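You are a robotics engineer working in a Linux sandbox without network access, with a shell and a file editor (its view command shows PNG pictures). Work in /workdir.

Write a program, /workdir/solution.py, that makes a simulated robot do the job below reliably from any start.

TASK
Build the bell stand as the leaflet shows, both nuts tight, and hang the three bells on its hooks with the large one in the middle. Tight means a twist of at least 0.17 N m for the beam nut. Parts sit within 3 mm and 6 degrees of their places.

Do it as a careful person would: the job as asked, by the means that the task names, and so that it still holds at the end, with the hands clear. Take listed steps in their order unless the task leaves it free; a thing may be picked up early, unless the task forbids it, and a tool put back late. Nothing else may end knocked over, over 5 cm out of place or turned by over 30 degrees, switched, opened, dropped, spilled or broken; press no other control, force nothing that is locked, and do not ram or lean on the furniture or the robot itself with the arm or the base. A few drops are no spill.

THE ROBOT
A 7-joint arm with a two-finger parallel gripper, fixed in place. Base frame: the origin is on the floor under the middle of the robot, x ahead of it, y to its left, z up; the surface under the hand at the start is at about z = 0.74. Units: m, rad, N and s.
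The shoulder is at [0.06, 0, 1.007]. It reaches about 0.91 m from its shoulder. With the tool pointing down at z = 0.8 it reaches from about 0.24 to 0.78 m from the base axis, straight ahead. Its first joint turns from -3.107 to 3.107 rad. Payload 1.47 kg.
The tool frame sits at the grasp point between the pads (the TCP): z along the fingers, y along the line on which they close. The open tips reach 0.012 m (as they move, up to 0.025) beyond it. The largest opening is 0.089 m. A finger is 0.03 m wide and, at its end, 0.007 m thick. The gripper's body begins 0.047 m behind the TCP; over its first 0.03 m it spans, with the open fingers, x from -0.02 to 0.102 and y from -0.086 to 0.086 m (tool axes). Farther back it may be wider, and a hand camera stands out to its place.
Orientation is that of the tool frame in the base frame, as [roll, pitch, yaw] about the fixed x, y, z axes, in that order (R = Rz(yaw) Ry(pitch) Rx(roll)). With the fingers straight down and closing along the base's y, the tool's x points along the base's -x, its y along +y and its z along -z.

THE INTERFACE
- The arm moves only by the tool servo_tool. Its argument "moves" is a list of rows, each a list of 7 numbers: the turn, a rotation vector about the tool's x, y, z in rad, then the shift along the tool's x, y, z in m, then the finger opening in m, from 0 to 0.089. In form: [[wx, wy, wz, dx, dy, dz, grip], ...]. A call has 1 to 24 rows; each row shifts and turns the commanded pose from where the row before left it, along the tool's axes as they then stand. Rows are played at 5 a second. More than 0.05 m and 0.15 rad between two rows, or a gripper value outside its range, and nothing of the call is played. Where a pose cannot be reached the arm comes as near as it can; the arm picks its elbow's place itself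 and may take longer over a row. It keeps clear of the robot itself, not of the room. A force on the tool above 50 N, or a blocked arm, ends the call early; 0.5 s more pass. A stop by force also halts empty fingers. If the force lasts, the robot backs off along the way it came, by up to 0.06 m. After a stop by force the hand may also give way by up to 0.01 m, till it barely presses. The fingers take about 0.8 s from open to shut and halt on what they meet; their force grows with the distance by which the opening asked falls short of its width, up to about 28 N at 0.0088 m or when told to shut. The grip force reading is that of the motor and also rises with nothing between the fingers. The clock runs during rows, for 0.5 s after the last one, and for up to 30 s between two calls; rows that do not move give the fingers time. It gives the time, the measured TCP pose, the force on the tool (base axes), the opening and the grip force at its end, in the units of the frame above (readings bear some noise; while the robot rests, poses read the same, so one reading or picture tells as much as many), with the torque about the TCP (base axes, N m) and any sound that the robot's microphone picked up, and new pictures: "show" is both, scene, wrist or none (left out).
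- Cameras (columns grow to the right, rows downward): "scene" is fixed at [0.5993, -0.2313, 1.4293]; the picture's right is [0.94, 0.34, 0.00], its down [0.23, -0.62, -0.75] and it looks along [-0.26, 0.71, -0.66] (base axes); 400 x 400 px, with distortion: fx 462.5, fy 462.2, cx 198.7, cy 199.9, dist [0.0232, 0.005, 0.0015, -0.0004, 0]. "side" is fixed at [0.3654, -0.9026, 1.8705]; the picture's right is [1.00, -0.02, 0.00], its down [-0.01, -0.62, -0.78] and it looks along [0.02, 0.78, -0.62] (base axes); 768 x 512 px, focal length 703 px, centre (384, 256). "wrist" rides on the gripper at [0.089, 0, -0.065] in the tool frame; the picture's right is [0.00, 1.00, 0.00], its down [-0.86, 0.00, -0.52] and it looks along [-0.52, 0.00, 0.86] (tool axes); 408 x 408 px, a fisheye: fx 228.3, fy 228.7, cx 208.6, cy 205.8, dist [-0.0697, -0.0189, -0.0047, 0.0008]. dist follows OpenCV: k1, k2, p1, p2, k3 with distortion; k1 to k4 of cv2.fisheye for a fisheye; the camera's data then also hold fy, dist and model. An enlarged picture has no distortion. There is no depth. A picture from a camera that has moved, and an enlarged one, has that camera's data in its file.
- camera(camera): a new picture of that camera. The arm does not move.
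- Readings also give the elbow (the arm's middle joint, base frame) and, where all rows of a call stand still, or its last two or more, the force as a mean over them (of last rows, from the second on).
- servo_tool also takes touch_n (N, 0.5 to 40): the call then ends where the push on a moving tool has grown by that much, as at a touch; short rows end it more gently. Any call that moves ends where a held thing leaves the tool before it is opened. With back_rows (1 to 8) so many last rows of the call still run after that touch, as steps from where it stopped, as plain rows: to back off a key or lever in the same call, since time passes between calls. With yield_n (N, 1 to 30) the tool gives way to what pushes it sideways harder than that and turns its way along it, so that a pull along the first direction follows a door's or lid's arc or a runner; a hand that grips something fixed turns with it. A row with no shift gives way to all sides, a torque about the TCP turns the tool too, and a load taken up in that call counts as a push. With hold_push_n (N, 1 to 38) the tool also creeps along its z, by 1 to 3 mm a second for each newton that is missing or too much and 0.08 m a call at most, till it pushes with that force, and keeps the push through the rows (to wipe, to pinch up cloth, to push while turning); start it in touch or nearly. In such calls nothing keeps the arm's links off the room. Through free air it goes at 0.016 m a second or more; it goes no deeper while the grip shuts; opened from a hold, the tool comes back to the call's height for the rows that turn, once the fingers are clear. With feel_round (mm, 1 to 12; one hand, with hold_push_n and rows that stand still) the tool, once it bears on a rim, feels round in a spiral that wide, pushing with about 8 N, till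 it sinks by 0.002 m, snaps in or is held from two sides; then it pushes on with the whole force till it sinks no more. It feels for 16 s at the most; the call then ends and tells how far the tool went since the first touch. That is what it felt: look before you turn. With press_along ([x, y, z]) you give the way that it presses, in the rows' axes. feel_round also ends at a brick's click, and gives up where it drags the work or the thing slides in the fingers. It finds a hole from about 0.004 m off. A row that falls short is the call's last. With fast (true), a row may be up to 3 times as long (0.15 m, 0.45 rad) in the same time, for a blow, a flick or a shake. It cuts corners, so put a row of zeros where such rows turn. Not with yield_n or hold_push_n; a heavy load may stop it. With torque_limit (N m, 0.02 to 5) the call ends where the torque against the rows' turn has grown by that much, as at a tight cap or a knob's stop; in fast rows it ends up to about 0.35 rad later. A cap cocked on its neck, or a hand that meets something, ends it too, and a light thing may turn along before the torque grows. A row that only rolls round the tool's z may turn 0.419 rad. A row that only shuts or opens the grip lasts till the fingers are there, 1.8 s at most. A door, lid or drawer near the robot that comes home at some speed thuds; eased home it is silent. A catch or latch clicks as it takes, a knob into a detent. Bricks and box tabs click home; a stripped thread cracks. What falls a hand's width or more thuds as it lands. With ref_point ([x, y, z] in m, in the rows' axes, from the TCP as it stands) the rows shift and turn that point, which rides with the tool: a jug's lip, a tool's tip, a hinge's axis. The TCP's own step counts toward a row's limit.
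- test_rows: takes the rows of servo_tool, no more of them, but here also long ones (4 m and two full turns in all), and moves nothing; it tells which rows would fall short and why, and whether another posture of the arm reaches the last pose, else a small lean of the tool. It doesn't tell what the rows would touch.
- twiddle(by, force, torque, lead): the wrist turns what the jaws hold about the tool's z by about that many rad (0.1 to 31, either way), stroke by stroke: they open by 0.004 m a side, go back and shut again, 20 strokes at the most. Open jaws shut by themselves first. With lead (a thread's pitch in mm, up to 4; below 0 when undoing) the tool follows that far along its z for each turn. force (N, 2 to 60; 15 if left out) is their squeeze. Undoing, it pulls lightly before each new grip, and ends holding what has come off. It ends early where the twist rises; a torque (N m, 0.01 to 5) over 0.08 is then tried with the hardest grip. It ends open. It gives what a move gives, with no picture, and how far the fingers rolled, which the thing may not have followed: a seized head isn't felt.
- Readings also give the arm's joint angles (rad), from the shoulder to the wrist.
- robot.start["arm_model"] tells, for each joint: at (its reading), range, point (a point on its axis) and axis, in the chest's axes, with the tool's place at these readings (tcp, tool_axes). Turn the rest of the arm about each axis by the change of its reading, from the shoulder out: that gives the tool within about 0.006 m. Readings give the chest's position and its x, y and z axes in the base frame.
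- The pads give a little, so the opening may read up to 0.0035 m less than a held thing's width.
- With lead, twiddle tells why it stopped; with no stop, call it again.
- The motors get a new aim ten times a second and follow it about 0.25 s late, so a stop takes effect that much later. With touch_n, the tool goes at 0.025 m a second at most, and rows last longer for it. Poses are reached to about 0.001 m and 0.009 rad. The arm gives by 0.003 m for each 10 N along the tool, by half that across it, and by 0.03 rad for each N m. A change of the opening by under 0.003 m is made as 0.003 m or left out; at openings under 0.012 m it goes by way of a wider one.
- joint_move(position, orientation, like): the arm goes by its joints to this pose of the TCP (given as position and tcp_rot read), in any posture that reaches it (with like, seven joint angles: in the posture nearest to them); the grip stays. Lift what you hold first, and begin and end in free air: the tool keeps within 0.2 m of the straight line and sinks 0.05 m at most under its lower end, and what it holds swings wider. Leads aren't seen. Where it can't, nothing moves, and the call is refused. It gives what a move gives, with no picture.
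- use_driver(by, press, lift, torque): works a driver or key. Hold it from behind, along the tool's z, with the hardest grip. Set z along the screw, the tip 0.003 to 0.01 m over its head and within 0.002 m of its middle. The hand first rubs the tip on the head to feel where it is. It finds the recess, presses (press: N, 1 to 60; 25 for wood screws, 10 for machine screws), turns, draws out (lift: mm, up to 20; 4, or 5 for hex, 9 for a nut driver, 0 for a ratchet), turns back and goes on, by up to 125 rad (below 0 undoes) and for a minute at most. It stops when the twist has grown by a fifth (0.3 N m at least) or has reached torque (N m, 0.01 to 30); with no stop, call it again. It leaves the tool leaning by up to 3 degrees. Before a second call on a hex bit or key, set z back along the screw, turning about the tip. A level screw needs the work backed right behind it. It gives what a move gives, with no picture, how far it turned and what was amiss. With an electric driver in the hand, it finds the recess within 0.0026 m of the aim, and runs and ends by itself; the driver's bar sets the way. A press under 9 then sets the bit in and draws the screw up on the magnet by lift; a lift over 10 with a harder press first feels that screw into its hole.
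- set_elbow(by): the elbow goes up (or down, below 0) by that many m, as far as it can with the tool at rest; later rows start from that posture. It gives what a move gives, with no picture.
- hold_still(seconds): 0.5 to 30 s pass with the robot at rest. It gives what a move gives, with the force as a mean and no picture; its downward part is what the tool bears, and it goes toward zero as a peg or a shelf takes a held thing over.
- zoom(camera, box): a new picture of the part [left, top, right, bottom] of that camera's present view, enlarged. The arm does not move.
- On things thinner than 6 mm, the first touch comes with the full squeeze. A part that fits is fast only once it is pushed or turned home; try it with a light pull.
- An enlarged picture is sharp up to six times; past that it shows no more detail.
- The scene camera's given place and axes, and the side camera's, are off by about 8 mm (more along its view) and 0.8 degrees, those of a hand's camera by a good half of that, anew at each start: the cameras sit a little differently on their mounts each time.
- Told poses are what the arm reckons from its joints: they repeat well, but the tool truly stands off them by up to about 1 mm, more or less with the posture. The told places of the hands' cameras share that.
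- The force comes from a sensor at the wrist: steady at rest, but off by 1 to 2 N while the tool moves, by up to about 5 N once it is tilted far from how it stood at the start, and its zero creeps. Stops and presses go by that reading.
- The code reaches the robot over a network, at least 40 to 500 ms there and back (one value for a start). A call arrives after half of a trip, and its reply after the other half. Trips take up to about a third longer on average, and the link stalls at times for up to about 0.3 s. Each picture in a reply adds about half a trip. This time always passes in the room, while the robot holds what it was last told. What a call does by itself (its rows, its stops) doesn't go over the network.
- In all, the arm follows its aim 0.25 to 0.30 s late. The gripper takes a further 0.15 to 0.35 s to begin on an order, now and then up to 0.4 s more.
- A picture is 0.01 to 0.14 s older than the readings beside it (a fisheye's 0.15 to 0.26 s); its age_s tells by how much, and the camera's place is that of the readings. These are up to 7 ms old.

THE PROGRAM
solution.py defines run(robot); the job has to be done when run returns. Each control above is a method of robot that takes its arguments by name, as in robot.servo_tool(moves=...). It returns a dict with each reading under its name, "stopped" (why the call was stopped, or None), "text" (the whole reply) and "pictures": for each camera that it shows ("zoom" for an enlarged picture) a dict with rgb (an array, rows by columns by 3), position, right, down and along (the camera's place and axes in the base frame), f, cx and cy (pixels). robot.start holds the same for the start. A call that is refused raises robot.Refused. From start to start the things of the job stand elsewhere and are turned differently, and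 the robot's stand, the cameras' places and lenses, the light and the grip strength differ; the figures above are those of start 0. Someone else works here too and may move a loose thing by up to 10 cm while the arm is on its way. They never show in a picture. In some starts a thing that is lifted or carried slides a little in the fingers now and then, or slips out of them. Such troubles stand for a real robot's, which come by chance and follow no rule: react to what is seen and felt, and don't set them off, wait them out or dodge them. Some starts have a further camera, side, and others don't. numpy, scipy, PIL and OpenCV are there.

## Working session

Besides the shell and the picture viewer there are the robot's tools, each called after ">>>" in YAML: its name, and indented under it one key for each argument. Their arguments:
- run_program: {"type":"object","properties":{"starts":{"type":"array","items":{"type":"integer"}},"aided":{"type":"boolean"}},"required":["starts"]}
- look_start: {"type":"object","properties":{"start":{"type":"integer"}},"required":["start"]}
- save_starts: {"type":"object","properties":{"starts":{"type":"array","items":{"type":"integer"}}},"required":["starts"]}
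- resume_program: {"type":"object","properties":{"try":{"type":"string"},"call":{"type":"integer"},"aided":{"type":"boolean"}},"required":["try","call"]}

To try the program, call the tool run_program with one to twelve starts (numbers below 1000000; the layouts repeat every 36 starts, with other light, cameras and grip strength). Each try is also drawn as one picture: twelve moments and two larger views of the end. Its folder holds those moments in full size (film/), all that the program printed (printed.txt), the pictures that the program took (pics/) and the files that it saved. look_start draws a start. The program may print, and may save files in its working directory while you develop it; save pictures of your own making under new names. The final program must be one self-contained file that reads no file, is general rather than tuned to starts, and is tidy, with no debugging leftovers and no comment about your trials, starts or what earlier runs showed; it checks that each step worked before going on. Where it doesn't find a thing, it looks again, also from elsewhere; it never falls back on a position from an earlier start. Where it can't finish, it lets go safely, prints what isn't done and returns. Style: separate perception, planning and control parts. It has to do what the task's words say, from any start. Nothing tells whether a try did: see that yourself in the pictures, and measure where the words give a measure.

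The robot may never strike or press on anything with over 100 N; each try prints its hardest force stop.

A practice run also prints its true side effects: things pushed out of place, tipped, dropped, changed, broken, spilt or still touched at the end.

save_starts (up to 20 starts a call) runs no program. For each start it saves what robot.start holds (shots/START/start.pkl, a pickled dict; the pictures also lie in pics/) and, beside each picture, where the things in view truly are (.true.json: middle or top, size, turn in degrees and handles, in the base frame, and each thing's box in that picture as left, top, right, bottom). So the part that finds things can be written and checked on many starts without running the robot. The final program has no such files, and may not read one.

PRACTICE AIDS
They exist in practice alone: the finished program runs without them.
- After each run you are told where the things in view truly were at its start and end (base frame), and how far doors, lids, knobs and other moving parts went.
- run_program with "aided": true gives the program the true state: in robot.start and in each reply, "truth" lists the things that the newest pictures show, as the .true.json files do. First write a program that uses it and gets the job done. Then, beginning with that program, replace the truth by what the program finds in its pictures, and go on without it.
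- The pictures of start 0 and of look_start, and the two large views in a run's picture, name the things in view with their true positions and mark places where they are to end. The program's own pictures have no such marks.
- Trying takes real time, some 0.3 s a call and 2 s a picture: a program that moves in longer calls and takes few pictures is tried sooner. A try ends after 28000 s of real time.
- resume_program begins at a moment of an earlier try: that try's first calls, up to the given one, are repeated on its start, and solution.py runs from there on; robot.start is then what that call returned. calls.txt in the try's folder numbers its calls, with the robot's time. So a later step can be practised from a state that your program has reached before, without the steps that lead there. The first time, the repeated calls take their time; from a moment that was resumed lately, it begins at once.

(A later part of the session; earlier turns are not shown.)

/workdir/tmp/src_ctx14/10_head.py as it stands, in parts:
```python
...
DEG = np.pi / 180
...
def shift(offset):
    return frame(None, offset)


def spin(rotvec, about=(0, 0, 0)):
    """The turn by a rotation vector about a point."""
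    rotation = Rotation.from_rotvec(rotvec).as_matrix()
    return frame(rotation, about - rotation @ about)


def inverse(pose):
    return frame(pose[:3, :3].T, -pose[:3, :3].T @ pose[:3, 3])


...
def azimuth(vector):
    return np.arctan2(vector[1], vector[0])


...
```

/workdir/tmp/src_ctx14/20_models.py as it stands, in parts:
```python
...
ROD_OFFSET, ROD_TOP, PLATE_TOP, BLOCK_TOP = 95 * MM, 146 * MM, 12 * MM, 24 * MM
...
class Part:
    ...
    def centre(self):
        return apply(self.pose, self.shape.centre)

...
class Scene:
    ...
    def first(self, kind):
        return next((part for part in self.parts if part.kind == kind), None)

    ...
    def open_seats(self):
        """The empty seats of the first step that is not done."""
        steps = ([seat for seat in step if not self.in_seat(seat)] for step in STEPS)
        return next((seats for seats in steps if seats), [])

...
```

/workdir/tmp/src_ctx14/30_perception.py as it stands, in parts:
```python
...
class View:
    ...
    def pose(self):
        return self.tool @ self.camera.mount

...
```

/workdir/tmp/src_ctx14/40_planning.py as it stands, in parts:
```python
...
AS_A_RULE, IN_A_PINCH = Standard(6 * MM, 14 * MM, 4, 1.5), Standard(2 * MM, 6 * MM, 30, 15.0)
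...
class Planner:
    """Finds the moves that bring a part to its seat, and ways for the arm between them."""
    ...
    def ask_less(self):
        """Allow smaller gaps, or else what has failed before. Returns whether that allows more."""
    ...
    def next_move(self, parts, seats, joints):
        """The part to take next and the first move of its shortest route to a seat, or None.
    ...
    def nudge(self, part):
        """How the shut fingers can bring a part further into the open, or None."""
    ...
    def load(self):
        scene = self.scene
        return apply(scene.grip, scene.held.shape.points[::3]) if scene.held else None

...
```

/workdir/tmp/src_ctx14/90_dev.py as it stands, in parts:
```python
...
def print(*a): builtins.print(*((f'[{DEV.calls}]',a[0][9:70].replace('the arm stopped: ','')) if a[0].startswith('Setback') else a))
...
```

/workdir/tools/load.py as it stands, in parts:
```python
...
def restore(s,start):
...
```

>>> run_program:
  starts: [156,157,158,159,160,161,162,163,164,165,166,167]
  aided: false

```text
start 156: the program ran to its end; ended at 1309 s after 513 calls; force stops 0; side effects: none; picture: runs/052_start156/film.png
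truly, at the start (base frame, m): bell stand base middle [0.507, 0.186, 0.813], turned 166.0 degrees; hook beam middle [0.666, 0.586, 0.762], turned -122.0 degrees; brass pillar middle [0.434, 0.574, 0.792], turned 125.0 degrees; brass pillar middle [0.376, 0.338, 0.792], turned 159.0 degrees; small bell middle [0.507, 0.042, 0.77], turned 57.0 degrees; large bell middle [0.465, -0.07, 0.775], turned -128.0 degrees; small bell middle [0.581, -0.063, 0.77], turned -15.0 degrees; beam nut middle [0.601, 0.296, 0.752], turned -107.0 degrees; beam nut middle [0.398, 0.442, 0.752], turned -64.0 degrees; bell stand leaflet middle [0.744, 0.11, 0.873], turned -90.0 degrees
truly, at the end (base frame, m): bell stand base middle [0.506, 0.186, 0.813], turned 166.0 degrees; hook beam middle [0.51, 0.203, 0.89], turned 166.0 degrees; brass pillar middle [0.598, 0.162, 0.816], turned -9.0 degrees; brass pillar middle [0.414, 0.209, 0.816], turned 129.0 degrees; small bell middle [0.459, 0.226, 0.847], turned 166.0 degrees; large bell middle [0.513, 0.213, 0.842], turned -14.0 degrees; small bell middle [0.565, 0.198, 0.847], turned -12.0 degrees; beam nut middle [0.598, 0.163, 0.894], turned 136.0 degrees; beam nut middle [0.414, 0.209, 0.894], turned 18.0 degrees; bell stand leaflet middle [0.744, 0.11, 0.873], turned -90.0 degrees
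Setback: the arm stopped: stopped in row 6: the held thing left the tool; the commanded pose is now the measured one.
Setback: the arm stopped: stopped in row 5: the held thing left the tool; the commanded pose is now the measured one.
The stand is built and the bells hang.

start 157: the program ran to its end; ended at 1399 s after 496 calls; force stops 0; side effects: none; picture: runs/052_start157/film.png
truly, at the start (base frame, m): bell stand base middle [0.255, 0.555, 0.813], turned 127.0 degrees; hook beam middle [0.117, 0.79, 0.762], turned 153.0 degrees; brass pillar middle [0.128, 0.502, 0.792], turned 22.0 degrees; brass pillar middle [0.045, 0.535, 0.792], turned 41.0 degrees; small bell middle [0.252, 0.362, 0.77], turned -90.0 degrees; large bell middle [0.469, 0.343, 0.775], turned 154.0 degrees; small bell middle [0.204, 0.439, 0.77], turned 94.0 degrees; beam nut middle [0.029, 0.724, 0.752], turned 128.0 degrees; beam nut middle [0.075, 0.621, 0.752], turned 2.0 degrees
truly, at the end (base frame, m): bell stand base middle [0.255, 0.555, 0.813], turned 127.0 degrees; hook beam middle [0.241, 0.544, 0.89], turned -53.0 degrees; brass pillar middle [0.312, 0.479, 0.816], turned -89.0 degrees; brass pillar middle [0.197, 0.63, 0.816], turned 19.0 degrees; small bell middle [0.199, 0.581, 0.847], turned -53.0 degrees; large bell middle [0.232, 0.538, 0.842], turned 127.0 degrees; small bell middle [0.266, 0.494, 0.847], turned 127.0 degrees; beam nut middle [0.197, 0.63, 0.894], turned -26.0 degrees; beam nut middle [0.312, 0.479, 0.894], turned -39.0 degrees; bell stand leaflet middle [0.448, 0.604, 0.873], turned -45.0 degrees
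The stand is built and the bells hang.

start 158: the program ran to its end; ended at 1187 s after 473 calls; force stops 0; side effects: none; picture: runs/052_start158/film.png
truly, at the start (base frame, m): bell stand base middle [0.376, 0.456, 0.813], turned -44.0 degrees; hook beam middle [0.2, 0.649, 0.762], turned -45.0 degrees; brass pillar middle [0.295, 0.634, 0.792], turned -52.0 degrees; brass pillar middle [-0.016, 0.629, 0.792], turned 21.0 degrees; small bell middle [0.319, 0.342, 0.77], turned 117.0 degrees; large bell middle [0.383, 0.287, 0.775], turned 164.0 degrees; small bell middle [0.473, 0.313, 0.77], turned 72.0 degrees; beam nut middle [0.176, 0.507, 0.752], turned -55.0 degrees; beam nut middle [0.025, 0.58, 0.752], turned -132.0 degrees
truly, at the end (base frame, m): bell stand base middle [0.375, 0.456, 0.813], turned -44.0 degrees; hook beam middle [0.365, 0.445, 0.89], turned -44.0 degrees; brass pillar middle [0.307, 0.523, 0.816], turned 40.0 degrees; brass pillar middle [0.444, 0.391, 0.816], turned 127.0 degrees; small bell middle [0.318, 0.476, 0.847], turned 136.0 degrees; large bell middle [0.358, 0.438, 0.842], turned 136.0 degrees; small bell middle [0.398, 0.4, 0.847], turned -44.0 degrees; beam nut middle [0.444, 0.39, 0.894], turned -5.0 degrees; beam nut middle [0.307, 0.523, 0.894], turned -8.0 degrees; bell stand leaflet middle [0.554, 0.498, 0.873], turned -45.0 degrees
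Setback: the arm stopped: stopped in row 6: the held thing left the tool; the commanded pose is now the measured one.
The stand is built and the bells hang.

start 159: the program ran to its end; ended at 1104 s after 441 calls; force stops 0; side effects: none; picture: runs/052_start159/film.png
truly, at the start (base frame, m): bell stand base middle [0.251, 0.391, 0.813], turned -171.0 degrees; hook beam middle [0.192, 0.792, 0.762], turned 124.0 degrees; brass pillar middle [0.02, 0.578, 0.792], turned -129.0 degrees; brass pillar middle [0.05, 0.465, 0.792], turned 42.0 degrees; small bell middle [0.16, 0.516, 0.77], turned -91.0 degrees; large bell middle [0.37, 0.266, 0.775], turned -114.0 degrees; small bell middle [0.436, 0.316, 0.77], turned 156.0 degrees; beam nut middle [0.201, 0.647, 0.752], turned -14.0 degrees; beam nut middle [0.083, 0.542, 0.752], turned -23.0 degrees; bell stand leaflet middle [0.454, 0.529, 0.873], turned -45.0 degrees
truly, at the end (base frame, m): bell stand base middle [0.251, 0.39, 0.813], turned -171.0 degrees; hook beam middle [0.25, 0.407, 0.89], turned -171.0 degrees; brass pillar middle [0.345, 0.405, 0.816], turned 165.0 degrees; brass pillar middle [0.157, 0.375, 0.816], turned -69.0 degrees; small bell middle [0.194, 0.408, 0.847], turned 9.0 degrees; large bell middle [0.248, 0.417, 0.842], turned 9.0 degrees; small bell middle [0.302, 0.426, 0.847], turned 9.0 degrees; beam nut middle [0.345, 0.405, 0.894], turned 167.0 degrees; beam nut middle [0.158, 0.375, 0.894], turned 115.0 degrees; bell stand leaflet middle [0.454, 0.529, 0.873], turned -45.0 degrees
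truly, parts that move: light switch rocker turns from -7 (shut) to 7 (open) degrees: 7 at the start, 7 to 7 on the way, 7 at the end
The stand is built and the bells hang.

start 160: the program ran to its end; ended at 1102 s after 415 calls; force stops 0; side effects: none; picture: runs/052_start160/film.png
truly, at the start (base frame, m): bell stand base middle [0.459, 0.272, 0.813], turned 87.0 degrees; hook beam middle [0.59, 0.568, 0.762], turned 99.0 degrees; brass pillar middle [0.373, 0.626, 0.792], turned -20.0 degrees; brass pillar middle [0.376, 0.428, 0.792], turned -130.0 degrees; small bell middle [0.458, 0.036, 0.77], turned 8.0 degrees; large bell middle [0.36, -0.004, 0.775], turned 86.0 degrees; small bell middle [0.328, 0.171, 0.77], turned 108.0 degrees; beam nut middle [0.6, 0.339, 0.752], turned -30.0 degrees; beam nut middle [0.294, 0.467, 0.752], turned -65.0 degrees
truly, at the end (base frame, m): bell stand base middle [0.459, 0.272, 0.813], turned 87.0 degrees; hook beam middle [0.444, 0.273, 0.89], turned -93.0 degrees; brass pillar middle [0.463, 0.367, 0.816], turned -97.0 degrees; brass pillar middle [0.454, 0.177, 0.816], turned 108.0 degrees; small bell middle [0.437, 0.328, 0.847], turned 87.0 degrees; large bell middle [0.433, 0.273, 0.842], turned -93.0 degrees; small bell middle [0.431, 0.218, 0.847], turned 87.0 degrees; beam nut middle [0.464, 0.367, 0.894], turned 82.0 degrees; beam nut middle [0.455, 0.177, 0.894], turned 67.0 degrees; bell stand leaflet middle [0.635, 0.07, 0.873], turned -87.0 degrees
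The stand is built and the bells hang.

start 161: the program ran to its end; ended at 1068 s after 423 calls; force stops 0; side effects: none; picture: runs/052_start161/film.png
truly, at the start (base frame, m): bell stand base middle [0.341, 0.534, 0.813], turned -50.0 degrees; hook beam middle [0.118, 0.761, 0.762], turned 156.0 degrees; brass pillar middle [0.06, 0.642, 0.792], turned -34.0 degrees; brass pillar middle [0.306, 0.426, 0.792], turned 67.0 degrees; small bell middle [0.428, 0.283, 0.77], turned -150.0 degrees; large bell middle [0.367, 0.366, 0.775], turned 41.0 degrees; small bell middle [0.179, 0.552, 0.77], turned -163.0 degrees; beam nut middle [0.218, 0.466, 0.752], turned -124.0 degrees; beam nut middle [0.17, 0.433, 0.752], turned -151.0 degrees; bell stand leaflet middle [0.537, 0.578, 0.873], turned -43.0 degrees
truly, at the end (base frame, m): bell stand base middle [0.341, 0.533, 0.813], turned -50.0 degrees; hook beam middle [0.329, 0.524, 0.89], turned -50.0 degrees; brass pillar middle [0.281, 0.607, 0.816], turned -39.0 degrees; brass pillar middle [0.402, 0.46, 0.816], turned 152.0 degrees; small bell middle [0.286, 0.56, 0.847], turned -51.0 degrees; large bell middle [0.321, 0.518, 0.842], turned 129.0 degrees; small bell middle [0.355, 0.474, 0.847], turned 129.0 degrees; beam nut middle [0.401, 0.46, 0.894], turned 113.0 degrees; beam nut middle [0.28, 0.607, 0.894], turned -109.0 degrees; bell stand leaflet middle [0.537, 0.578, 0.873], turned -43.0 degrees
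The stand is built and the bells hang.

start 162: the program ran to its end; ended at 979 s after 393 calls; force stops 0; side effects: none; picture: runs/052_start162/film.png
truly, at the start (base frame, m): bell stand base middle [0.37, 0.462, 0.813], turned -46.0 degrees; hook beam middle [0.23, 0.769, 0.762], turned 24.0 degrees; brass pillar middle [0.16, 0.555, 0.792], turned -99.0 degrees; brass pillar middle [0.286, 0.613, 0.792], turned 174.0 degrees; small bell middle [0.388, 0.319, 0.77], turned 116.0 degrees; large bell middle [0.466, 0.185, 0.775], turned -13.0 degrees; small bell middle [0.266, 0.414, 0.77], turned -84.0 degrees; beam nut middle [0.134, 0.516, 0.752], turned 136.0 degrees; beam nut middle [0.236, 0.569, 0.752], turned -172.0 degrees; bell stand leaflet middle [0.562, 0.516, 0.873], turned -39.0 degrees
truly, at the end (base frame, m): bell stand base middle [0.37, 0.462, 0.813], turned -46.0 degrees; hook beam middle [0.359, 0.451, 0.89], turned -46.0 degrees; brass pillar middle [0.304, 0.531, 0.816], turned -175.0 degrees; brass pillar middle [0.435, 0.394, 0.816], turned 68.0 degrees; small bell middle [0.39, 0.405, 0.847], turned 134.0 degrees; large bell middle [0.351, 0.445, 0.842], turned -46.0 degrees; small bell middle [0.314, 0.485, 0.847], turned 133.0 degrees; beam nut middle [0.304, 0.531, 0.894], turned 118.0 degrees; beam nut middle [0.435, 0.393, 0.894], turned 161.0 degrees; bell stand leaflet middle [0.562, 0.516, 0.873], turned -39.0 degrees
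The stand is built and the bells hang.

start 163: the program ran to its end; ended at 1416 s after 555 calls; force stops 0; side effects: none; picture: runs/052_start163/film.png
truly, at the start (base frame, m): bell stand base middle [0.524, 0.165, 0.813], turned 90.0 degrees; hook beam middle [0.604, 0.496, 0.762], turned -179.0 degrees; brass pillar middle [0.435, 0.592, 0.792], turned 75.0 degrees; brass pillar middle [0.358, 0.363, 0.792], turned 92.0 degrees; small bell middle [0.422, 0.266, 0.77], turned 96.0 degrees; large bell middle [0.418, 0.066, 0.775], turned -23.0 degrees; small bell middle [0.396, 0.18, 0.77], turned 166.0 degrees; beam nut middle [0.487, 0.351, 0.752], turned 78.0 degrees; beam nut middle [0.482, 0.414, 0.752], turned -92.0 degrees
truly, at the end (base frame, m): bell stand base middle [0.523, 0.165, 0.813], turned 89.0 degrees; hook beam middle [0.507, 0.166, 0.89], turned -90.0 degrees; brass pillar middle [0.524, 0.26, 0.816], turned -31.0 degrees; brass pillar middle [0.522, 0.07, 0.816], turned 62.0 degrees; small bell middle [0.497, 0.111, 0.847], turned 90.0 degrees; large bell middle [0.523, 0.121, 0.768], turned -110.0 degrees; small bell middle [0.497, 0.221, 0.847], turned 90.0 degrees; beam nut middle [0.524, 0.26, 0.894], turned -55.0 degrees; beam nut middle [0.522, 0.07, 0.894], turned 14.0 degrees; bell stand leaflet middle [0.696, 0.12, 0.873], turned -89.0 degrees
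Setback: the arm stopped: stopped in row 6: the held thing left the tool; the commanded pose is now the measured one.
Setback: the fingers missed the nut.
Setback: the arm stopped: stopped in row 4: the held thing left the tool; the commanded pose is now the measured one.
Setback: no way was found to move the large bell.
Setback: no way was found to move the large bell.
Setback: no way was found to move the large bell.
Not done: the large bell.

start 164: the program ran to its end; ended at 1097 s after 434 calls; force stops 0; side effects: none; picture: runs/052_start164/film.png
truly, at the start (base frame, m): bell stand base middle [0.441, 0.263, 0.813], turned -63.0 degrees; hook beam middle [0.478, 0.568, 0.762], turned 90.0 degrees; brass pillar middle [0.292, 0.377, 0.792], turned -131.0 degrees; brass pillar middle [0.666, 0.433, 0.792], turned -62.0 degrees; small bell middle [0.278, 0.191, 0.77], turned -76.0 degrees; large bell middle [0.325, -0.068, 0.775], turned 169.0 degrees; small bell middle [0.473, 0.072, 0.77], turned -47.0 degrees; beam nut middle [0.311, 0.26, 0.752], turned 70.0 degrees; beam nut middle [0.34, 0.489, 0.752], turned 67.0 degrees; bell stand leaflet middle [0.646, 0.156, 0.873], turned -89.0 degrees
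truly, at the end (base frame, m): bell stand base middle [0.441, 0.263, 0.813], turned -63.0 degrees; hook beam middle [0.427, 0.256, 0.89], turned -63.0 degrees; brass pillar middle [0.484, 0.178, 0.816], turned -149.0 degrees; brass pillar middle [0.397, 0.348, 0.816], turned -65.0 degrees; small bell middle [0.443, 0.202, 0.847], turned -63.0 degrees; large bell middle [0.417, 0.251, 0.842], turned -63.0 degrees; small bell middle [0.393, 0.3, 0.847], turned -63.0 degrees; beam nut middle [0.397, 0.347, 0.894], turned 85.0 degrees; beam nut middle [0.484, 0.178, 0.894], turned -34.0 degrees; bell stand leaflet middle [0.646, 0.156, 0.873], turned -89.0 degrees
The stand is built and the bells hang.

start 165: the program ran to its end; ended at 1182 s after 422 calls; force stops 0; side effects: none; picture: runs/052_start165/film.png
truly, at the start (base frame, m): bell stand base middle [0.308, 0.491, 0.813], turned -29.0 degrees; hook beam middle [0.23, 0.796, 0.762], turned -85.0 degrees; brass pillar middle [0.059, 0.67, 0.792], turned -40.0 degrees; brass pillar middle [0.247, 0.395, 0.792], turned -109.0 degrees; small bell middle [0.547, 0.219, 0.77], turned 37.0 degrees; large bell middle [0.407, 0.29, 0.775], turned 103.0 degrees; small bell middle [0.454, 0.223, 0.77], turned 58.0 degrees; beam nut middle [0.189, 0.364, 0.752], turned 41.0 degrees; beam nut middle [0.161, 0.436, 0.752], turned 135.0 degrees; bell stand leaflet middle [0.498, 0.56, 0.873], turned -45.0 degrees
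truly, at the end (base frame, m): bell stand base middle [0.308, 0.491, 0.813], turned -29.0 degrees; hook beam middle [0.3, 0.476, 0.89], turned -29.0 degrees; brass pillar middle [0.226, 0.537, 0.816], turned -55.0 degrees; brass pillar middle [0.391, 0.444, 0.816], turned -34.0 degrees; small bell middle [0.342, 0.44, 0.847], turned 151.0 degrees; large bell middle [0.294, 0.467, 0.842], turned 151.0 degrees; small bell middle [0.246, 0.494, 0.847], turned 150.0 degrees; beam nut middle [0.225, 0.537, 0.894], turned -153.0 degrees; beam nut middle [0.391, 0.444, 0.894], turned -18.0 degrees; bell stand leaflet middle [0.498, 0.56, 0.873], turned -45.0 degrees
The stand is built and the bells hang.

start 166: the program ran to its end; ended at 1102 s after 403 calls; force stops 0; side effects: none; picture: runs/052_start166/film.png
truly, at the start (base frame, m): bell stand base middle [0.25, 0.458, 0.813], turned 44.0 degrees; hook beam middle [0.151, 0.751, 0.762], turned -86.0 degrees; brass pillar middle [0.089, 0.499, 0.792], turned 47.0 degrees; brass pillar middle [-0.027, 0.562, 0.792], turned 94.0 degrees; small bell middle [0.391, 0.366, 0.77], turned 50.0 degrees; large bell middle [0.401, 0.227, 0.775], turned 60.0 degrees; small bell middle [0.489, 0.31, 0.77], turned 115.0 degrees; beam nut middle [0.354, 0.276, 0.752], turned 154.0 degrees; beam nut middle [0.094, 0.611, 0.752], turned -9.0 degrees
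truly, at the end (base frame, m): bell stand base middle [0.251, 0.458, 0.813], turned 44.0 degrees; hook beam middle [0.239, 0.468, 0.89], turned -136.0 degrees; brass pillar middle [0.183, 0.391, 0.816], turned 31.0 degrees; brass pillar middle [0.319, 0.524, 0.816], turned 138.0 degrees; small bell middle [0.193, 0.437, 0.847], turned 45.0 degrees; large bell middle [0.232, 0.476, 0.842], turned 44.0 degrees; small bell middle [0.272, 0.514, 0.847], turned 44.0 degrees; beam nut middle [0.319, 0.524, 0.894], turned 146.0 degrees; beam nut middle [0.183, 0.391, 0.894], turned -145.0 degrees; bell stand leaflet middle [0.528, 0.514, 0.873], turned -44.0 degrees
The stand is built and the bells hang.

start 167: the program ran to its end; ended at 1197 s after 514 calls; force stops 0; side effects: none; picture: runs/052_start167/film.png
truly, at the start (base frame, m): bell stand base middle [0.289, 0.267, 0.813], turned -70.0 degrees; hook beam middle [0.234, 0.682, 0.762], turned 116.0 degrees; brass pillar middle [0.23, 0.484, 0.792], turned 0.0 degrees; brass pillar middle [0.129, 0.52, 0.792], turned -153.0 degrees; small bell middle [0.544, 0.095, 0.77], turned 24.0 degrees; large bell middle [0.467, 0.143, 0.775], turned -102.0 degrees; small bell middle [0.301, 0.441, 0.77], turned -71.0 degrees; beam nut middle [-0.012, 0.484, 0.752], turned -96.0 degrees; beam nut middle [0.061, 0.548, 0.752], turned -179.0 degrees; bell stand leaflet middle [0.519, 0.462, 0.873], turned -45.0 degrees
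truly, at the end (base frame, m): bell stand base middle [0.289, 0.267, 0.813], turned -70.0 degrees; hook beam middle [0.305, 0.272, 0.89], turned 110.0 degrees; brass pillar middle [0.257, 0.356, 0.816], turned 80.0 degrees; brass pillar middle [0.32, 0.177, 0.816], turned -178.0 degrees; small bell middle [0.297, 0.328, 0.847], turned 110.0 degrees; large bell middle [0.315, 0.275, 0.842], turned -70.0 degrees; small bell middle [0.334, 0.224, 0.847], turned 110.0 degrees; beam nut middle [0.321, 0.177, 0.894], turned -88.0 degrees; beam nut middle [0.257, 0.356, 0.894], turned -121.0 degrees; bell stand leaflet middle [0.519, 0.462, 0.873], turned -45.0 degrees
Setback: the arm stopped: stopped in row 10: the held thing left the tool; the commanded pose is now the measured one.
The stand is built and the bells hang.
```

```bash
cd /workdir; ls runs/052_start163/pics | grep png | tail -50 | tr '\n' ' '; ls runs/052_start163/film;  tail -150 runs/052_start163/calls.txt | tr '\n' ';'
```

```text
383_wrist.png 384_zoom.png 391_zoom.png 399_wrist.png 400_zoom.png 401_zoom.png 413_zoom.png 417_zoom.png 433_zoom.png 437_wrist.png 438_zoom.png 444_zoom.png 449_wrist.png 450_zoom.png 451_zoom.png 462_zoom.png 466_wrist.png 467_zoom.png 473_zoom.png 482_zoom.png 486_zoom.png 489_zoom.png 493_zoom.png 498_zoom.png 503_zoom.png 507_zoom.png 511_zoom.png 516_wrist.png 517_zoom.png 523_zoom.png 528_wrist.png 529_zoom.png 530_zoom.png 541_zoom.png 545_zoom.png 549_zoom.png 553_zoom.png 559_zoom.png 562_zoom.png 567_zoom.png 572_zoom.png 576_zoom.png 580_zoom.png 584_zoom.png 587_zoom.png 591_zoom.png 594_zoom.png 599_zoom.png 604_zoom.png 608_zoom.png 00_0s.png
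01_37s.png
02_76s.png
03_116s.png
04_164s.png
05_231s.png
06_324s.png
07_590s.png
08_839s.png
09_1044s.png
10_1238s.png
11_1416s.png
406 1038.1 s servo_tool;407 1039.1 s hold_still;408 1040.7 s servo_tool;409 1044.2 s servo_tool;410 1045.2 s hold_still;411 1045.3 s zoom;412 1049.1 s joint_move;413 1050.2 s joint_move;414 1051.2 s hold_still;415 1051.3 s camera;416 1051.5 s zoom;417 1052.7 s servo_tool;418 1055.3 s servo_tool;419 1057.1 s servo_tool;420 1058.5 s servo_tool;421 1059.5 s hold_still;422 1059.6 s zoom;423 1062.0 s servo_tool;424 1063.9 s servo_tool;425 1065.1 s servo_tool;426 1066.2 s hold_still;427 1069.8 s servo_tool;428 1071.2 s joint_move;429 1073.4 s servo_tool;430 1074.5 s hold_still;431 1074.5 s zoom;432 1077.1 s joint_move;433 1079.5 s joint_move;434 1080.6 s hold_still;435 1080.7 s zoom;436 1082.6 s joint_move;437 1083.6 s hold_still;438 1083.7 s zoom;439 1087.5 s joint_move;440 1090.9 s joint_move;441 1092.0 s hold_still;442 1092.0 s zoom;443 1113.7 s joint_move;444 1115.1 s joint_move;445 1116.2 s hold_still;446 1116.2 s zoom;447 1119.9 s joint_move;448 1123.3 s joint_move;449 1124.3 s joint_move;450 1125.4 s hold_still;451 1125.5 s zoom;452 1127.0 s joint_move;453 1128.6 s joint_move;454 1129.7 s hold_still;455 1129.7 s zoom;456 1131.2 s joint_move;457 1133.1 s joint_move;458 1134.1 s hold_still;459 1134.2 s zoom;460 1149.8 s servo_tool;461 1153.4 s joint_move;462 1154.8 s joint_move;463 1155.9 s hold_still;464 1156.0 s camera;465 1156.1 s zoom;466 1157.3 s servo_tool;467 1159.9 s servo_tool;468 1161.5 s servo_tool;469 1163.2 s servo_tool;470 1164.2 s hold_still;471 1164.3 s zoom;472 1166.8 s servo_tool;473 1168.7 s servo_tool;474 1170.1 s servo_tool;475 1171.1 s hold_still;476 1171.2 s camera;477 1171.4 s zoom;478 1171.6 s zoom;479 1173.0 s servo_tool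;480 1174.8 s servo_tool;481 1176.0 s servo_tool;482 1177.0 s servo_tool;483 1178.7 s servo_tool;484 1179.7 s hold_still;485 1181.3 s servo_tool;486 1185.0 s servo_tool;487 1186.0 s hold_still;488 1186.1 s zoom;489 1217.4 s joint_move;490 1219.5 s servo_tool;491 1220.5 s hold_still;492 1220.6 s zoom;493 1223.2 s joint_move;494 1225.7 s joint_move;495 1226.8 s hold_still;496 1226.8 s zoom;497 1228.5 s joint_move;498 1229.9 s joint_move;499 1231.0 s hold_still;500 1231.0 s zoom;501 1234.6 s joint_move;502 1237.9 s joint_move;503 1238.9 s joint_move;504 1240.0 s hold_still;505 1240.0 s zoom;506 1261.6 s joint_move;507 1262.7 s hold_still;508 1262.8 s zoom;509 1266.2 s joint_move;510 1269.4 s joint_move;511 1271.1 s joint_move;512 1272.1 s hold_still;513 1272.2 s zoom;514 1274.6 s joint_move;515 1276.9 s joint_move;516 1277.9 s joint_move;517 1278.9 s hold_still;518 1279.0 s zoom;519 1281.8 s joint_move;520 1283.0 s joint_move;521 1284.0 s hold_still;522 1284.1 s zoom;523 1315.0 s joint_move;524 1316.1 s hold_still;525 1316.2 s zoom;526 1318.7 s joint_move;527 1321.1 s joint_move;528 1322.1 s hold_still;529 1322.2 s zoom;530 1324.5 s joint_move;531 1325.5 s hold_still;532 1325.6 s zoom;533 1329.1 s joint_move;534 1332.5 s joint_move;535 1333.6 s hold_still;536 1333.6 s zoom;537 1358.8 s joint_move;538 1359.9 s hold_still;539 1359.9 s zoom;540 1363.2 s joint_move;541 1366.1 s joint_move;542 1367.5 s joint_move;543 1368.5 s hold_still;544 1368.6 s zoom;545 1371.7 s joint_move;546 1374.6 s joint_move;547 1375.6 s joint_move;548 1376.7 s hold_still;549 1376.7 s zoom;550 1377.9 s joint_move;551 1379.8 s joint_move;552 1380.9 s hold_still;553 1380.9 s zoom;554 1413.3 s joint_move;555 1415.7 s joint_move;
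```

View /workdir/runs/052_start163/film.png

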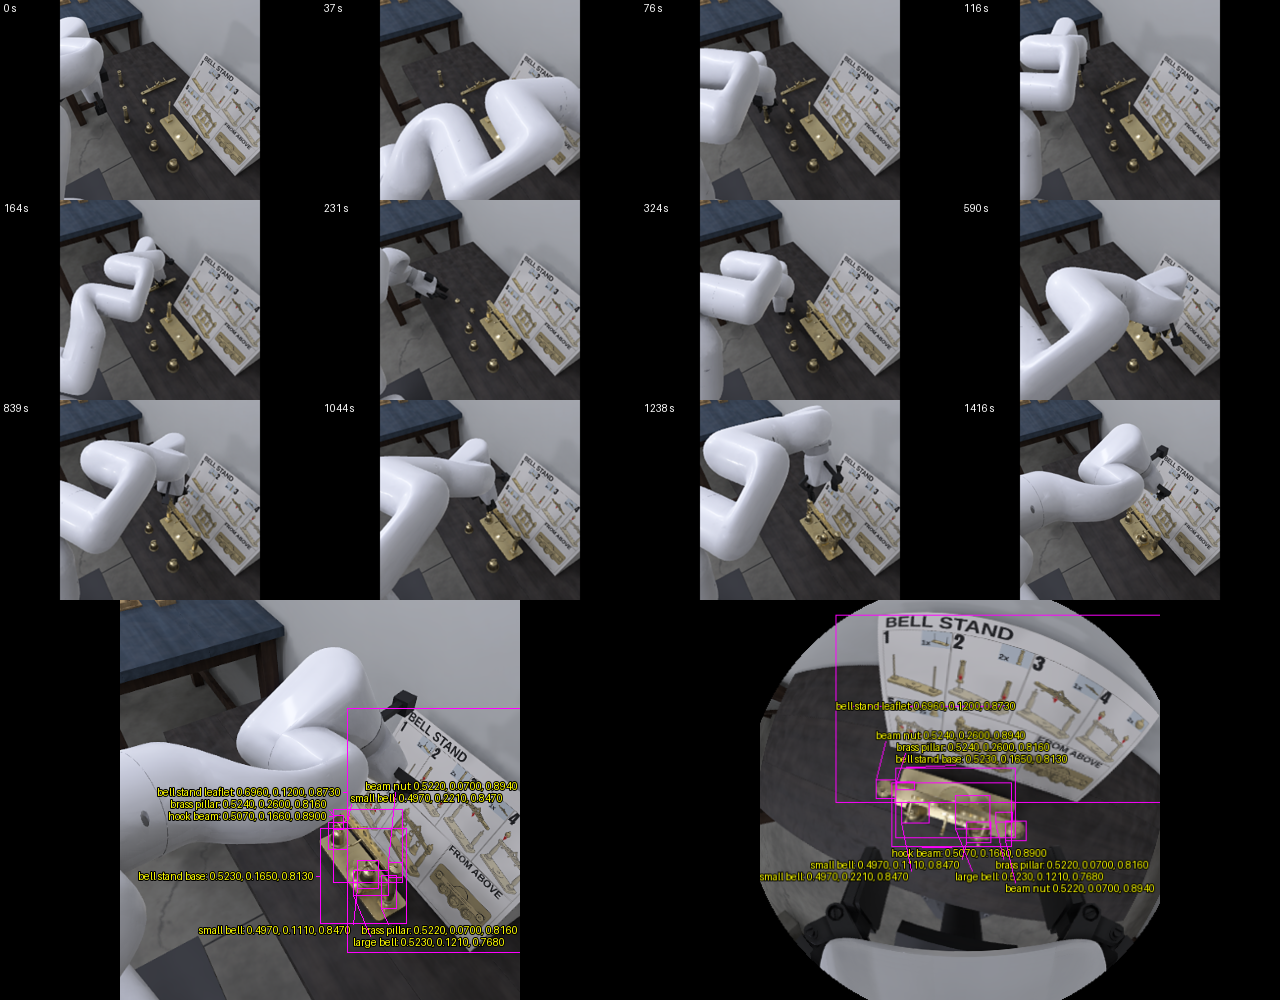

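```bash
cd /workdir && python3 tools/mont.py tmp/a.png 4 0.8 runs/052_start163/pics/{530,541,545,549,553,562,567,572,576,580,594,604}_zoom.png; cat tmp/t26.py; sed -n 1,180p src/20_models.py
```

```text
exec(open('/workdir/tools/load.py').read())
d='/workdir/runs/044_start70/dbg/'; start=pickle.load(open(d+'start.pkl','rb'))
def chain(sc,arm,p,joints,true):
    out=[]
    for k in range(6):
        pl=Planner(sc,arm)
        while True:
            t=time.time(); m=pl.next_move([p],sc.open_seats(),joints); pin=pl.standard is IN_A_PINCH
            if m:
                mv=m[1]; tool=p.pose@inverse(mv.grasp.grip); q=arm.solve([tool])[0][0]
                try: path=len(pl.path(joints,tool@BACK_OFF,mv.grasp.opening))
                except NoWay: path='NOPATH'
                est=sc.leaflet; r=pl.pick_room(p,mv.grasp,pl.room(p)); sc.leaflet=true; rr=Room(sc,arm,p,0.0); r2=pl.pick_room(p,mv.grasp,rr); r3=pl.place_room(p,mv,rr); sc.leaflet=est
                out.append(f"pinch {pin} GRASP drag={mv.grasp.drag} w {mv.grasp.width*1e3:.0f} lean {np.degrees(np.arccos(-tool[2,2])):.0f} az {np.degrees(azimuth(tool[:3,2])):.0f} room {r*1e3:.1f} true {r2*1e3:.1f} {r3*1e3:.1f} q4 {q[3]:.2f} path {path} to {((mv.goal-p.pose)[:2,3]*1e3).round()} turn {np.degrees(turn_between(p.pose,mv.goal)[2]):.0f} {time.time()-t:.0f}s"); return out
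            n=pl.nudge(p)
            if n:
                out.append(f'pinch {pin} {"roll" if n.pressing else "push"} {(n.way[:2]*1e3).round()}')
                p.pose=shift(n.way/2 if n.pressing else n.way*.9)@p.pose; break
            if not pl.ask_less(): return out+['NONE']
    return out
if __name__=='__main__':
  for tip,dx,dy,dyaw,ly,la in [(123,0,0,0,0,0),(93,0,0,0,0,0),(93,0,0,0,5,0),(93,0,0,0,-5,0),(93,0,0,0,4,1),(93,0,0,0,-4,-1),(93,.002,.002,0,3,0),(93,.003,-.003,0,0,0),(93,.005,-.005,-5,0,0),(93,0,0,45,0,0),(93,0,0,90,0,0),(93,0,0,180,0,0),(93,.01,.01,0,0,0)]:
    s=pickle.load(open(d+f'state_0251.pkl','rb')); sc,cam=restore(s,start); arm=cam.arm
    true=frame(None,[.448,.604,sc.table])@spin(45*DEG*Z)@shift(-.0965*X); sc.leaflet=true@shift(ly*MM*Y)@spin(la*DEG*Z)
    nut=[p for p in sc.loose() if p.kind=='nut' and p.centre[1]>.8][0]
    nut.pose=spin(dyaw*DEG*Z)@tipped(nut.pose,tip*DEG); nut.pose=shift(np.array([.273+dx,.821+dy,0])-nut.centre*(1,1,0)+(sc.table-nut.bottom)*Z)@nut.pose
    print(tip,dx,dy,dyaw,ly,la,*chain(sc,arm,nut,s['joints'],true),flush=True)
# ======================================================================================
# Models
# ======================================================================================

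ROD_OFFSET, ROD_TOP, PLATE_TOP, BLOCK_TOP = 95 * MM, 146 * MM, 12 * MM, 24 * MM
PLATE_HALVES = np.array([118, 39]) * MM
PILLAR_HEIGHT, BEAM_HEIGHT = 104 * MM, 10 * MM
HOOK_SPACING = 55 * MM
THREAD, PITCH = 6.3 * MM, 1 * MM  # how far a nut runs down its rod, and how far in a turn
RING_RADIUS, WIRE_RADIUS = 10.9 * MM, 2 * MM
RING_HEIGHT = {"small bell": 47.3 * MM, "large bell": 57.9 * MM}
BELLS = tuple(RING_HEIGHT)
KIT = {"base": 1, "pillar": 2, "beam": 1, "nut": 2, "small bell": 2, "large bell": 1}


def lathe(profile, x=0.0, sides=32):
    """Convex slices of a turned part with a (radius, height) profile."""
    a = np.linspace(0, 2 * np.pi, sides, endpoint=False)
    rings = [np.column_stack([x + r * np.cos(a), r * np.sin(a), np.full(sides, z)])
             for r, z in profile]
    return [np.vstack(pair) for pair in zip(rings, rings[1:])]


def slab(half_x, half_y, corner, bottom, top, x=0.0):
    """A flat bar with rounded corners."""
    a = np.linspace(0, np.pi / 2, 6)
    arc = np.column_stack([half_x - corner * (1 - np.cos(a)), half_y - corner * (1 - np.sin(a))])
    rim = np.vstack([arc * signs for signs in itertools.product((1, -1), repeat=2)]) + (x, 0)
    return [np.vstack([np.column_stack([rim, np.full(len(rim), z)]) for z in (bottom, top)])]


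def wire(path, side, closed=False):
    """Round wire along a path that lies square to the direction side."""
    path = np.array(path, float)
    along = np.roll(path, -1, 0) - np.roll(path, 1, 0) if closed else np.gradient(path, axis=0)
    a = np.linspace(0, 2 * np.pi, 14, endpoint=False)[:, None]
    rings = [p + WIRE_RADIUS / MM * (np.cos(a) * side + np.sin(a) * np.cross(unit(d), side))
             for p, d in zip(path, along)]
    return [np.vstack(pair) for pair in zip(rings, rings[1:] + (rings[:1] if closed else []))]


def ball(centre, radius, count=60):
    k = np.arange(count) + 0.5
    z, a = 1 - 2 * k / count, k * np.pi * (3 - 5 ** 0.5)
    r = np.sqrt(1 - z * z)
    return [centre + radius * np.column_stack([r * np.cos(a), r * np.sin(a), z])]


def crest(outline):
    """A piece of the beam's crest with an (x, z) outline."""
    return [np.array([(x, y, z) for x, z in outline for y in (-2.1, 2.1)])]


def base_pieces():
    """Of the plate only the top is modelled: its dark sides do not show against the table."""
    pieces = slab(*PLATE_HALVES / MM, 10, PLATE_TOP / MM - 0.2, PLATE_TOP / MM)
    pieces += lathe([(28, 12), (28, 13.5), (4, 20)])
    for x in (-ROD_OFFSET / MM, ROD_OFFSET / MM):
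        pieces += slab(14, 14, 0.5, PLATE_TOP / MM, BLOCK_TOP / MM, x)
        pieces += lathe([(2.9, z) for z in np.linspace(24, 144.5, 5)] + [(1.8, 146)], x, 16)
    return pieces


def beam_pieces():
    pieces = [piece for x in (-73, 0, 73) for piece in slab(37, 8.9, 6.2, 0, 9.7, x)]
    pieces += slab(80, 8.9, 0.1, 0, 9.7) + crest([(-7.2, 34.3), (7.2, 34.3), (0, 43.9)])
    a = np.linspace(0, np.pi, 13)
    for x, z, r in [(0, 21, 15), (22, 12.9, 11), (38, 12.5, 8.3), (49.7, 11.5, 6.7)]:
        for centre in {x, -x}:
            arc = list(zip(centre + r * np.cos(a), z + r * np.sin(a)))
            pieces += crest(arc + [(centre - r, 9.7), (centre + r, 9.7)])
    hook = [(-9, 6.5), (-23.2, 2.9), (-31, 2.8), (-35.7, 5.7), (-38.5, 7.9)]
    for x in (-HOOK_SPACING / MM, 0, HOOK_SPACING / MM):
        pieces += wire([(x, y, z) for y, z in hook], X) + ball(np.array([x, *hook[-1]]), 2.7)
    return pieces


def bell(profile, kind):
    a = np.linspace(0, 2 * np.pi, 24, endpoint=False)
    ring = RING_RADIUS * np.column_stack([np.cos(a), 0 * a, np.sin(a)]) + RING_HEIGHT[kind] * Z
    rests = [(0, 0, 180, 15), (106, 90, 360, 15), (105, 45, 360, 15), (105, -45, 360, 15),
             (100, 0, 360, 15)]
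    leans = [(tip, 45, 360, 20) for tip in (20, 45, 80, 125)]
    return Shape(lathe(profile), rests, leans, wire(ring / MM, Y, closed=True))


def surface_points(pieces, spacing=3.5 * MM):
    """Evenly spread points on a set of convex pieces."""
    points = []
    for piece in pieces:
        triangles = piece[ConvexHull(piece).simplices]
        steps = np.ceil(np.linalg.norm(np.ptp(triangles, axis=1), axis=1) / spacing).astype(int)
        for n in np.unique(steps):
            mix = np.array([(i, j, n - i - j) for i in range(n + 1) for j in range(n + 1 - i)]) / n
            points.append((mix @ triangles[steps == n]).reshape(-1, 3))
    points = np.vstack(points)
    outermost_first = points[np.argsort(-np.linalg.norm(points - points.mean(0), axis=1))]
    cells = np.round(outermost_first / spacing).astype(int)
    return outermost_first[np.unique(cells, axis=0, return_index=True)[1]]


class Shape:
    """A part as a union of convex pieces (in mm), with z up when it stands.

    rests lists the ways it can lie on a table: (tip angle about y, roll about its own z
    before that, the turn about the vertical after which it looks the same, search step);
    leans are those in which it needs a prop. The pieces of its head also show in front of its
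    body. Flat upright sides mirror the dark table: those below the height skirt are left out
    of the pieces, and the rim of those that end at the height faint is not looked for.
    """

    def __init__(self, body, rests, leans=(), head=(), skirt=-1.0, faint=-1.0, points=None):
        pieces = self.pieces = [*body, *head]
        self.vertices, self.skirt, self.faint = np.vstack(pieces) * MM, skirt, faint
        ends = np.cumsum([0] + [len(piece) for piece in pieces])
        self.spans, self.head_start = list(zip(ends, ends[1:])), ends[len(body)]
        self.points = surface_points([piece * MM for piece in pieces]) if points is None else points
        self.centre = (self.vertices.min(0) + self.vertices.max(0)) / 2
        self.radius = np.linalg.norm(self.vertices - self.centre, axis=1).max()
        self.turned, self.tips = rests[0][2] == 1, [rest[0] * DEG for rest in rests]
        self.rests, self.leans = (list(self.poses(ways)) for ways in (rests, leans))

    def encloses(self, points, depth):
        """Whether any of some points lies so deep inside the shape."""
        points = points[np.linalg.norm(points - self.centre, axis=1) < self.radius]
        return any((Solid(piece * MM).distance(points) < -depth).any() for piece in self.pieces)

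    def poses(self, ways):
        for tip, roll, period, step in ways:
            pose = spin(tip * DEG * Y) @ spin(roll * DEG * Z)
            drop = apply(pose, self.vertices)[:, 2].min() if tip else 0.0
            pose = shift(-apply(pose, self.centre) * (1, 1, 0) - drop * Z) @ pose
            yield from (spin(a * DEG * Z) @ pose for a in range(0, period, step))


SHAPES = {
    "base": Shape(base_pieces(), [(0, 0, 180, 4)], skirt=PLATE_TOP + 0.1 * MM),
    "beam": Shape(beam_pieces(), [(0, 0, 360, 4), (90, -90, 360, 5), (138, 90, 360, 5)], faint=0.0),
    "pillar": Shape(lathe([(13.5, 0), (13.5, 5), (9, 9), (9.5, 11), (6.8, 15), (10.4, 24),
                           (10.4, 54), (6.7, 84.5), (8.9, 90), (6.4, 93.3), (9.5, 99.6), (9.5, 104)]),
                    [(0, 0, 1, 1), (92.3, 0, 360, 8)],
                    [(14, 0, 360, 45), (28, 0, 360, 20), (50, 0, 360, 12), (72, 0, 360, 10)]),
    "nut": Shape(lathe([(9, 0), (9, 3), (12.5, 5.3), (12.3, 17), (8.9, 20.4), (4.3, 23.9)]),
                 [(0, 0, 1, 1), (92, 0, 360, 12), (123, 0, 360, 12), (57, 0, 360, 15)],
                 [(28, 0, 360, 30), (150, 0, 360, 30)],
                 lathe([(4.3, 23.9), (4.8, 28.3), (0.5, 34)])),
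    "small bell": bell([(20, 0), (20, 3), (16, 6.5), (13.2, 26.3), (11.6, 31), (10.3, 32.8),
                        (5, 35.5)], "small bell"),
    "large bell": bell([(26, 0), (26, 3), (21.3, 8.5), (17.2, 34.1), (14.9, 41), (13, 43.2),
                        (6, 46.1)], "large bell"),
}


class Part:
    """One thing of the kit: loose, held, or in its seat on the stand."""

    def __init__(self, kind, pose, shape=None, members=None):
        self.kind, self.pose, self.shape = kind, pose, shape or SHAPES[kind]
        self.members = members or [self]
        self.seat, self.tight = None, False
        self.examined = False  # whether its pose comes from several sides at once
        self.corrections = 0  # how often it has been turned in its seat

    @property
    def centre(self):
        return apply(self.pose, self.shape.centre)

    @property
    def points(self):
        return apply(self.pose, self.shape.points)

    @property
    def tip(self):
        return angle_between(Z, self.pose[:3, 2])

    @property
    def upright(self):
        return self.tip < 20 * DEG

    @property
```

View /workdir/tmp/a.png

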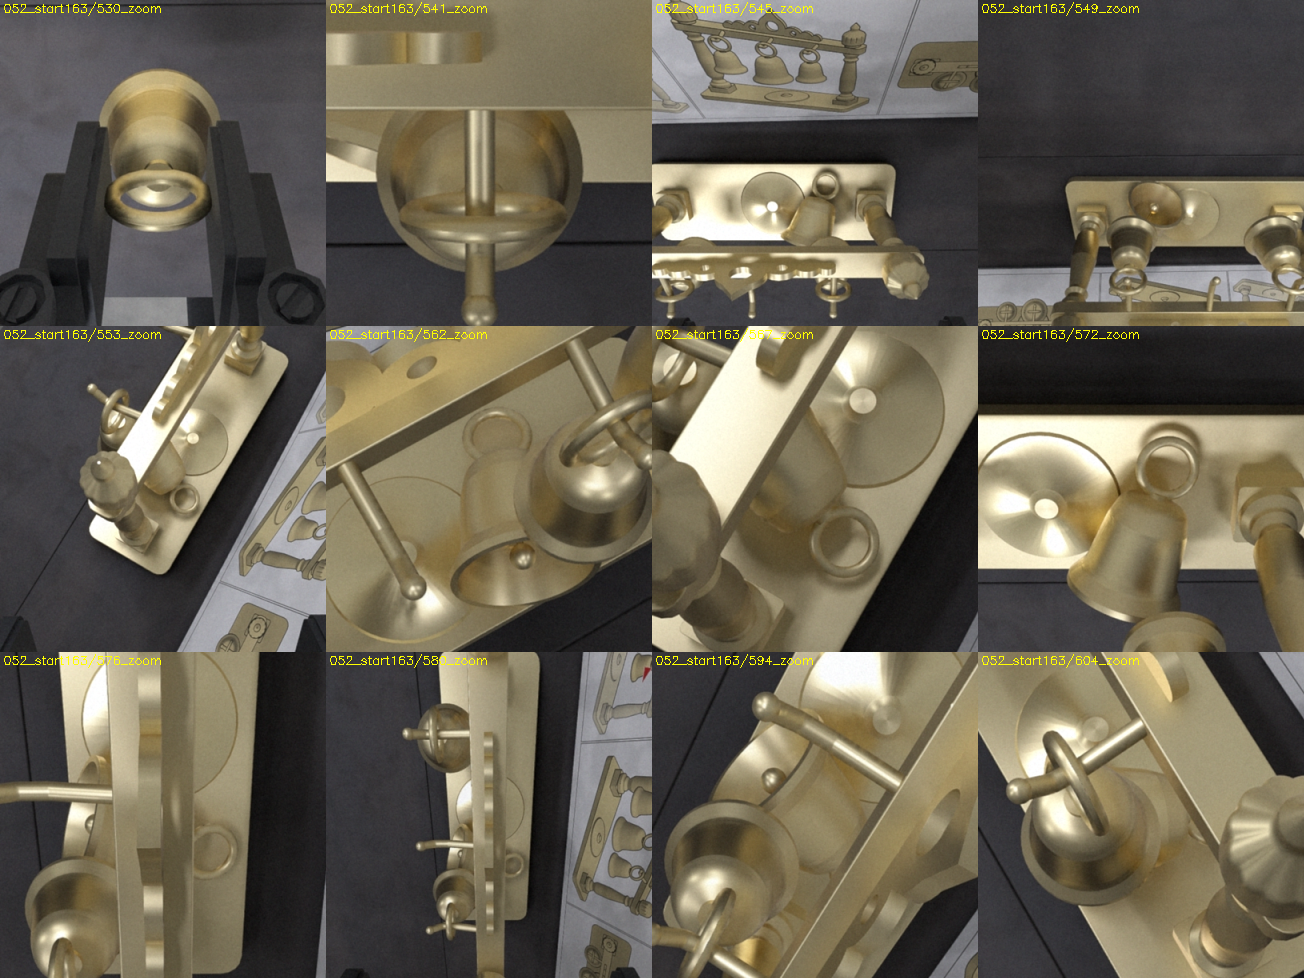

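```bash
cd /workdir && export OPENBLAS_NUM_THREADS=1 && cat > tmp/t30.py <<'E'
exec(open('/workdir/tools/load.py').read())
def final_scene(run):
    d=f'/workdir/runs/{run}/dbg/'; start=pickle.load(open(d+'start.pkl','rb'))
    s=pickle.load(open(sorted(glob.glob(d+'state_*.pkl'))[-1],'rb')); sc,cam=restore(s,start); return sc,cam.arm,s['joints']
def describe(sc,arm,p,joints,most=5):
    out=[]
    for k in range(most):
        pl=Planner(sc,arm)
        while True:
            t=time.time(); m=pl.next_move([p],sc.open_seats(),joints); pin='PINCH ' if pl.standard is IN_A_PINCH else ''
            if m:
                mv=m[1]; tool=p.pose@inverse(mv.grasp.grip)
                return out+[f"{pin}GRASP drag={mv.grasp.drag} w {mv.grasp.width*1e3:.0f} lean {np.degrees(np.arccos(-tool[2,2])):.0f} az {np.degrees(azimuth(tool[:3,2])):.0f} to {((mv.goal-p.pose)[:2,3]*1e3).round()} {time.time()-t:.0f}s"]
            n=pl.nudge(p)
            if n:
                out.append(f'{pin}{"roll" if n.pressing else "push"} {(n.way[:2]*1e3).round()} lean {np.degrees(np.arccos(-n.tool[2,2])):.0f} {time.time()-t:.0f}s')
                p.pose=shift(n.way/2 if n.pressing else n.way*.9)@p.pose; break
            if not pl.ask_less(): return out+[f'NONE {time.time()-t:.0f}s']
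    return out
if __name__=='__main__':
  for hung in ([],[1],[0],[0,1]):
    sc,arm,joints=final_scene('040_start127')
    big=sc.first('large bell'); big.seat=None
    big.pose=spin(-20*DEG*Z)@spin(106*DEG*Y)@spin(90*DEG*Z); big.pose=shift(np.array([.523,.121,0])-big.centre*(1,1,0)+(sc.table+PLATE_TOP-big.bottom)*Z)@big.pose
    small=sorted([p for p in sc.parts if p.kind=='small bell'],key=lambda p:p.centre[1])
    for k in (0,1):
        if k not in hung: sc.parts.remove(small[k])
    print(hung,big.centre,describe(sc,arm,big,joints),flush=True)
E
python3 tmp/t30.py
```

```text
[] [0.523  0.121  0.7672] ['push [52.  9.] lean 55 30s', 'NONE 24s']
[1] [0.523  0.121  0.7672] ['push [52.  9.] lean 55 32s', 'NONE 26s']
[0] [0.523  0.121  0.7672] ['PINCH push [-12.   4.] lean 55 85s', 'GRASP drag=False w 53 lean 55 az -45 to [-25. 250.] 6s']
[0, 1] [0.523  0.121  0.7672] ['PINCH push [-12.   4.] lean 55 34s', 'NONE 41s']
```

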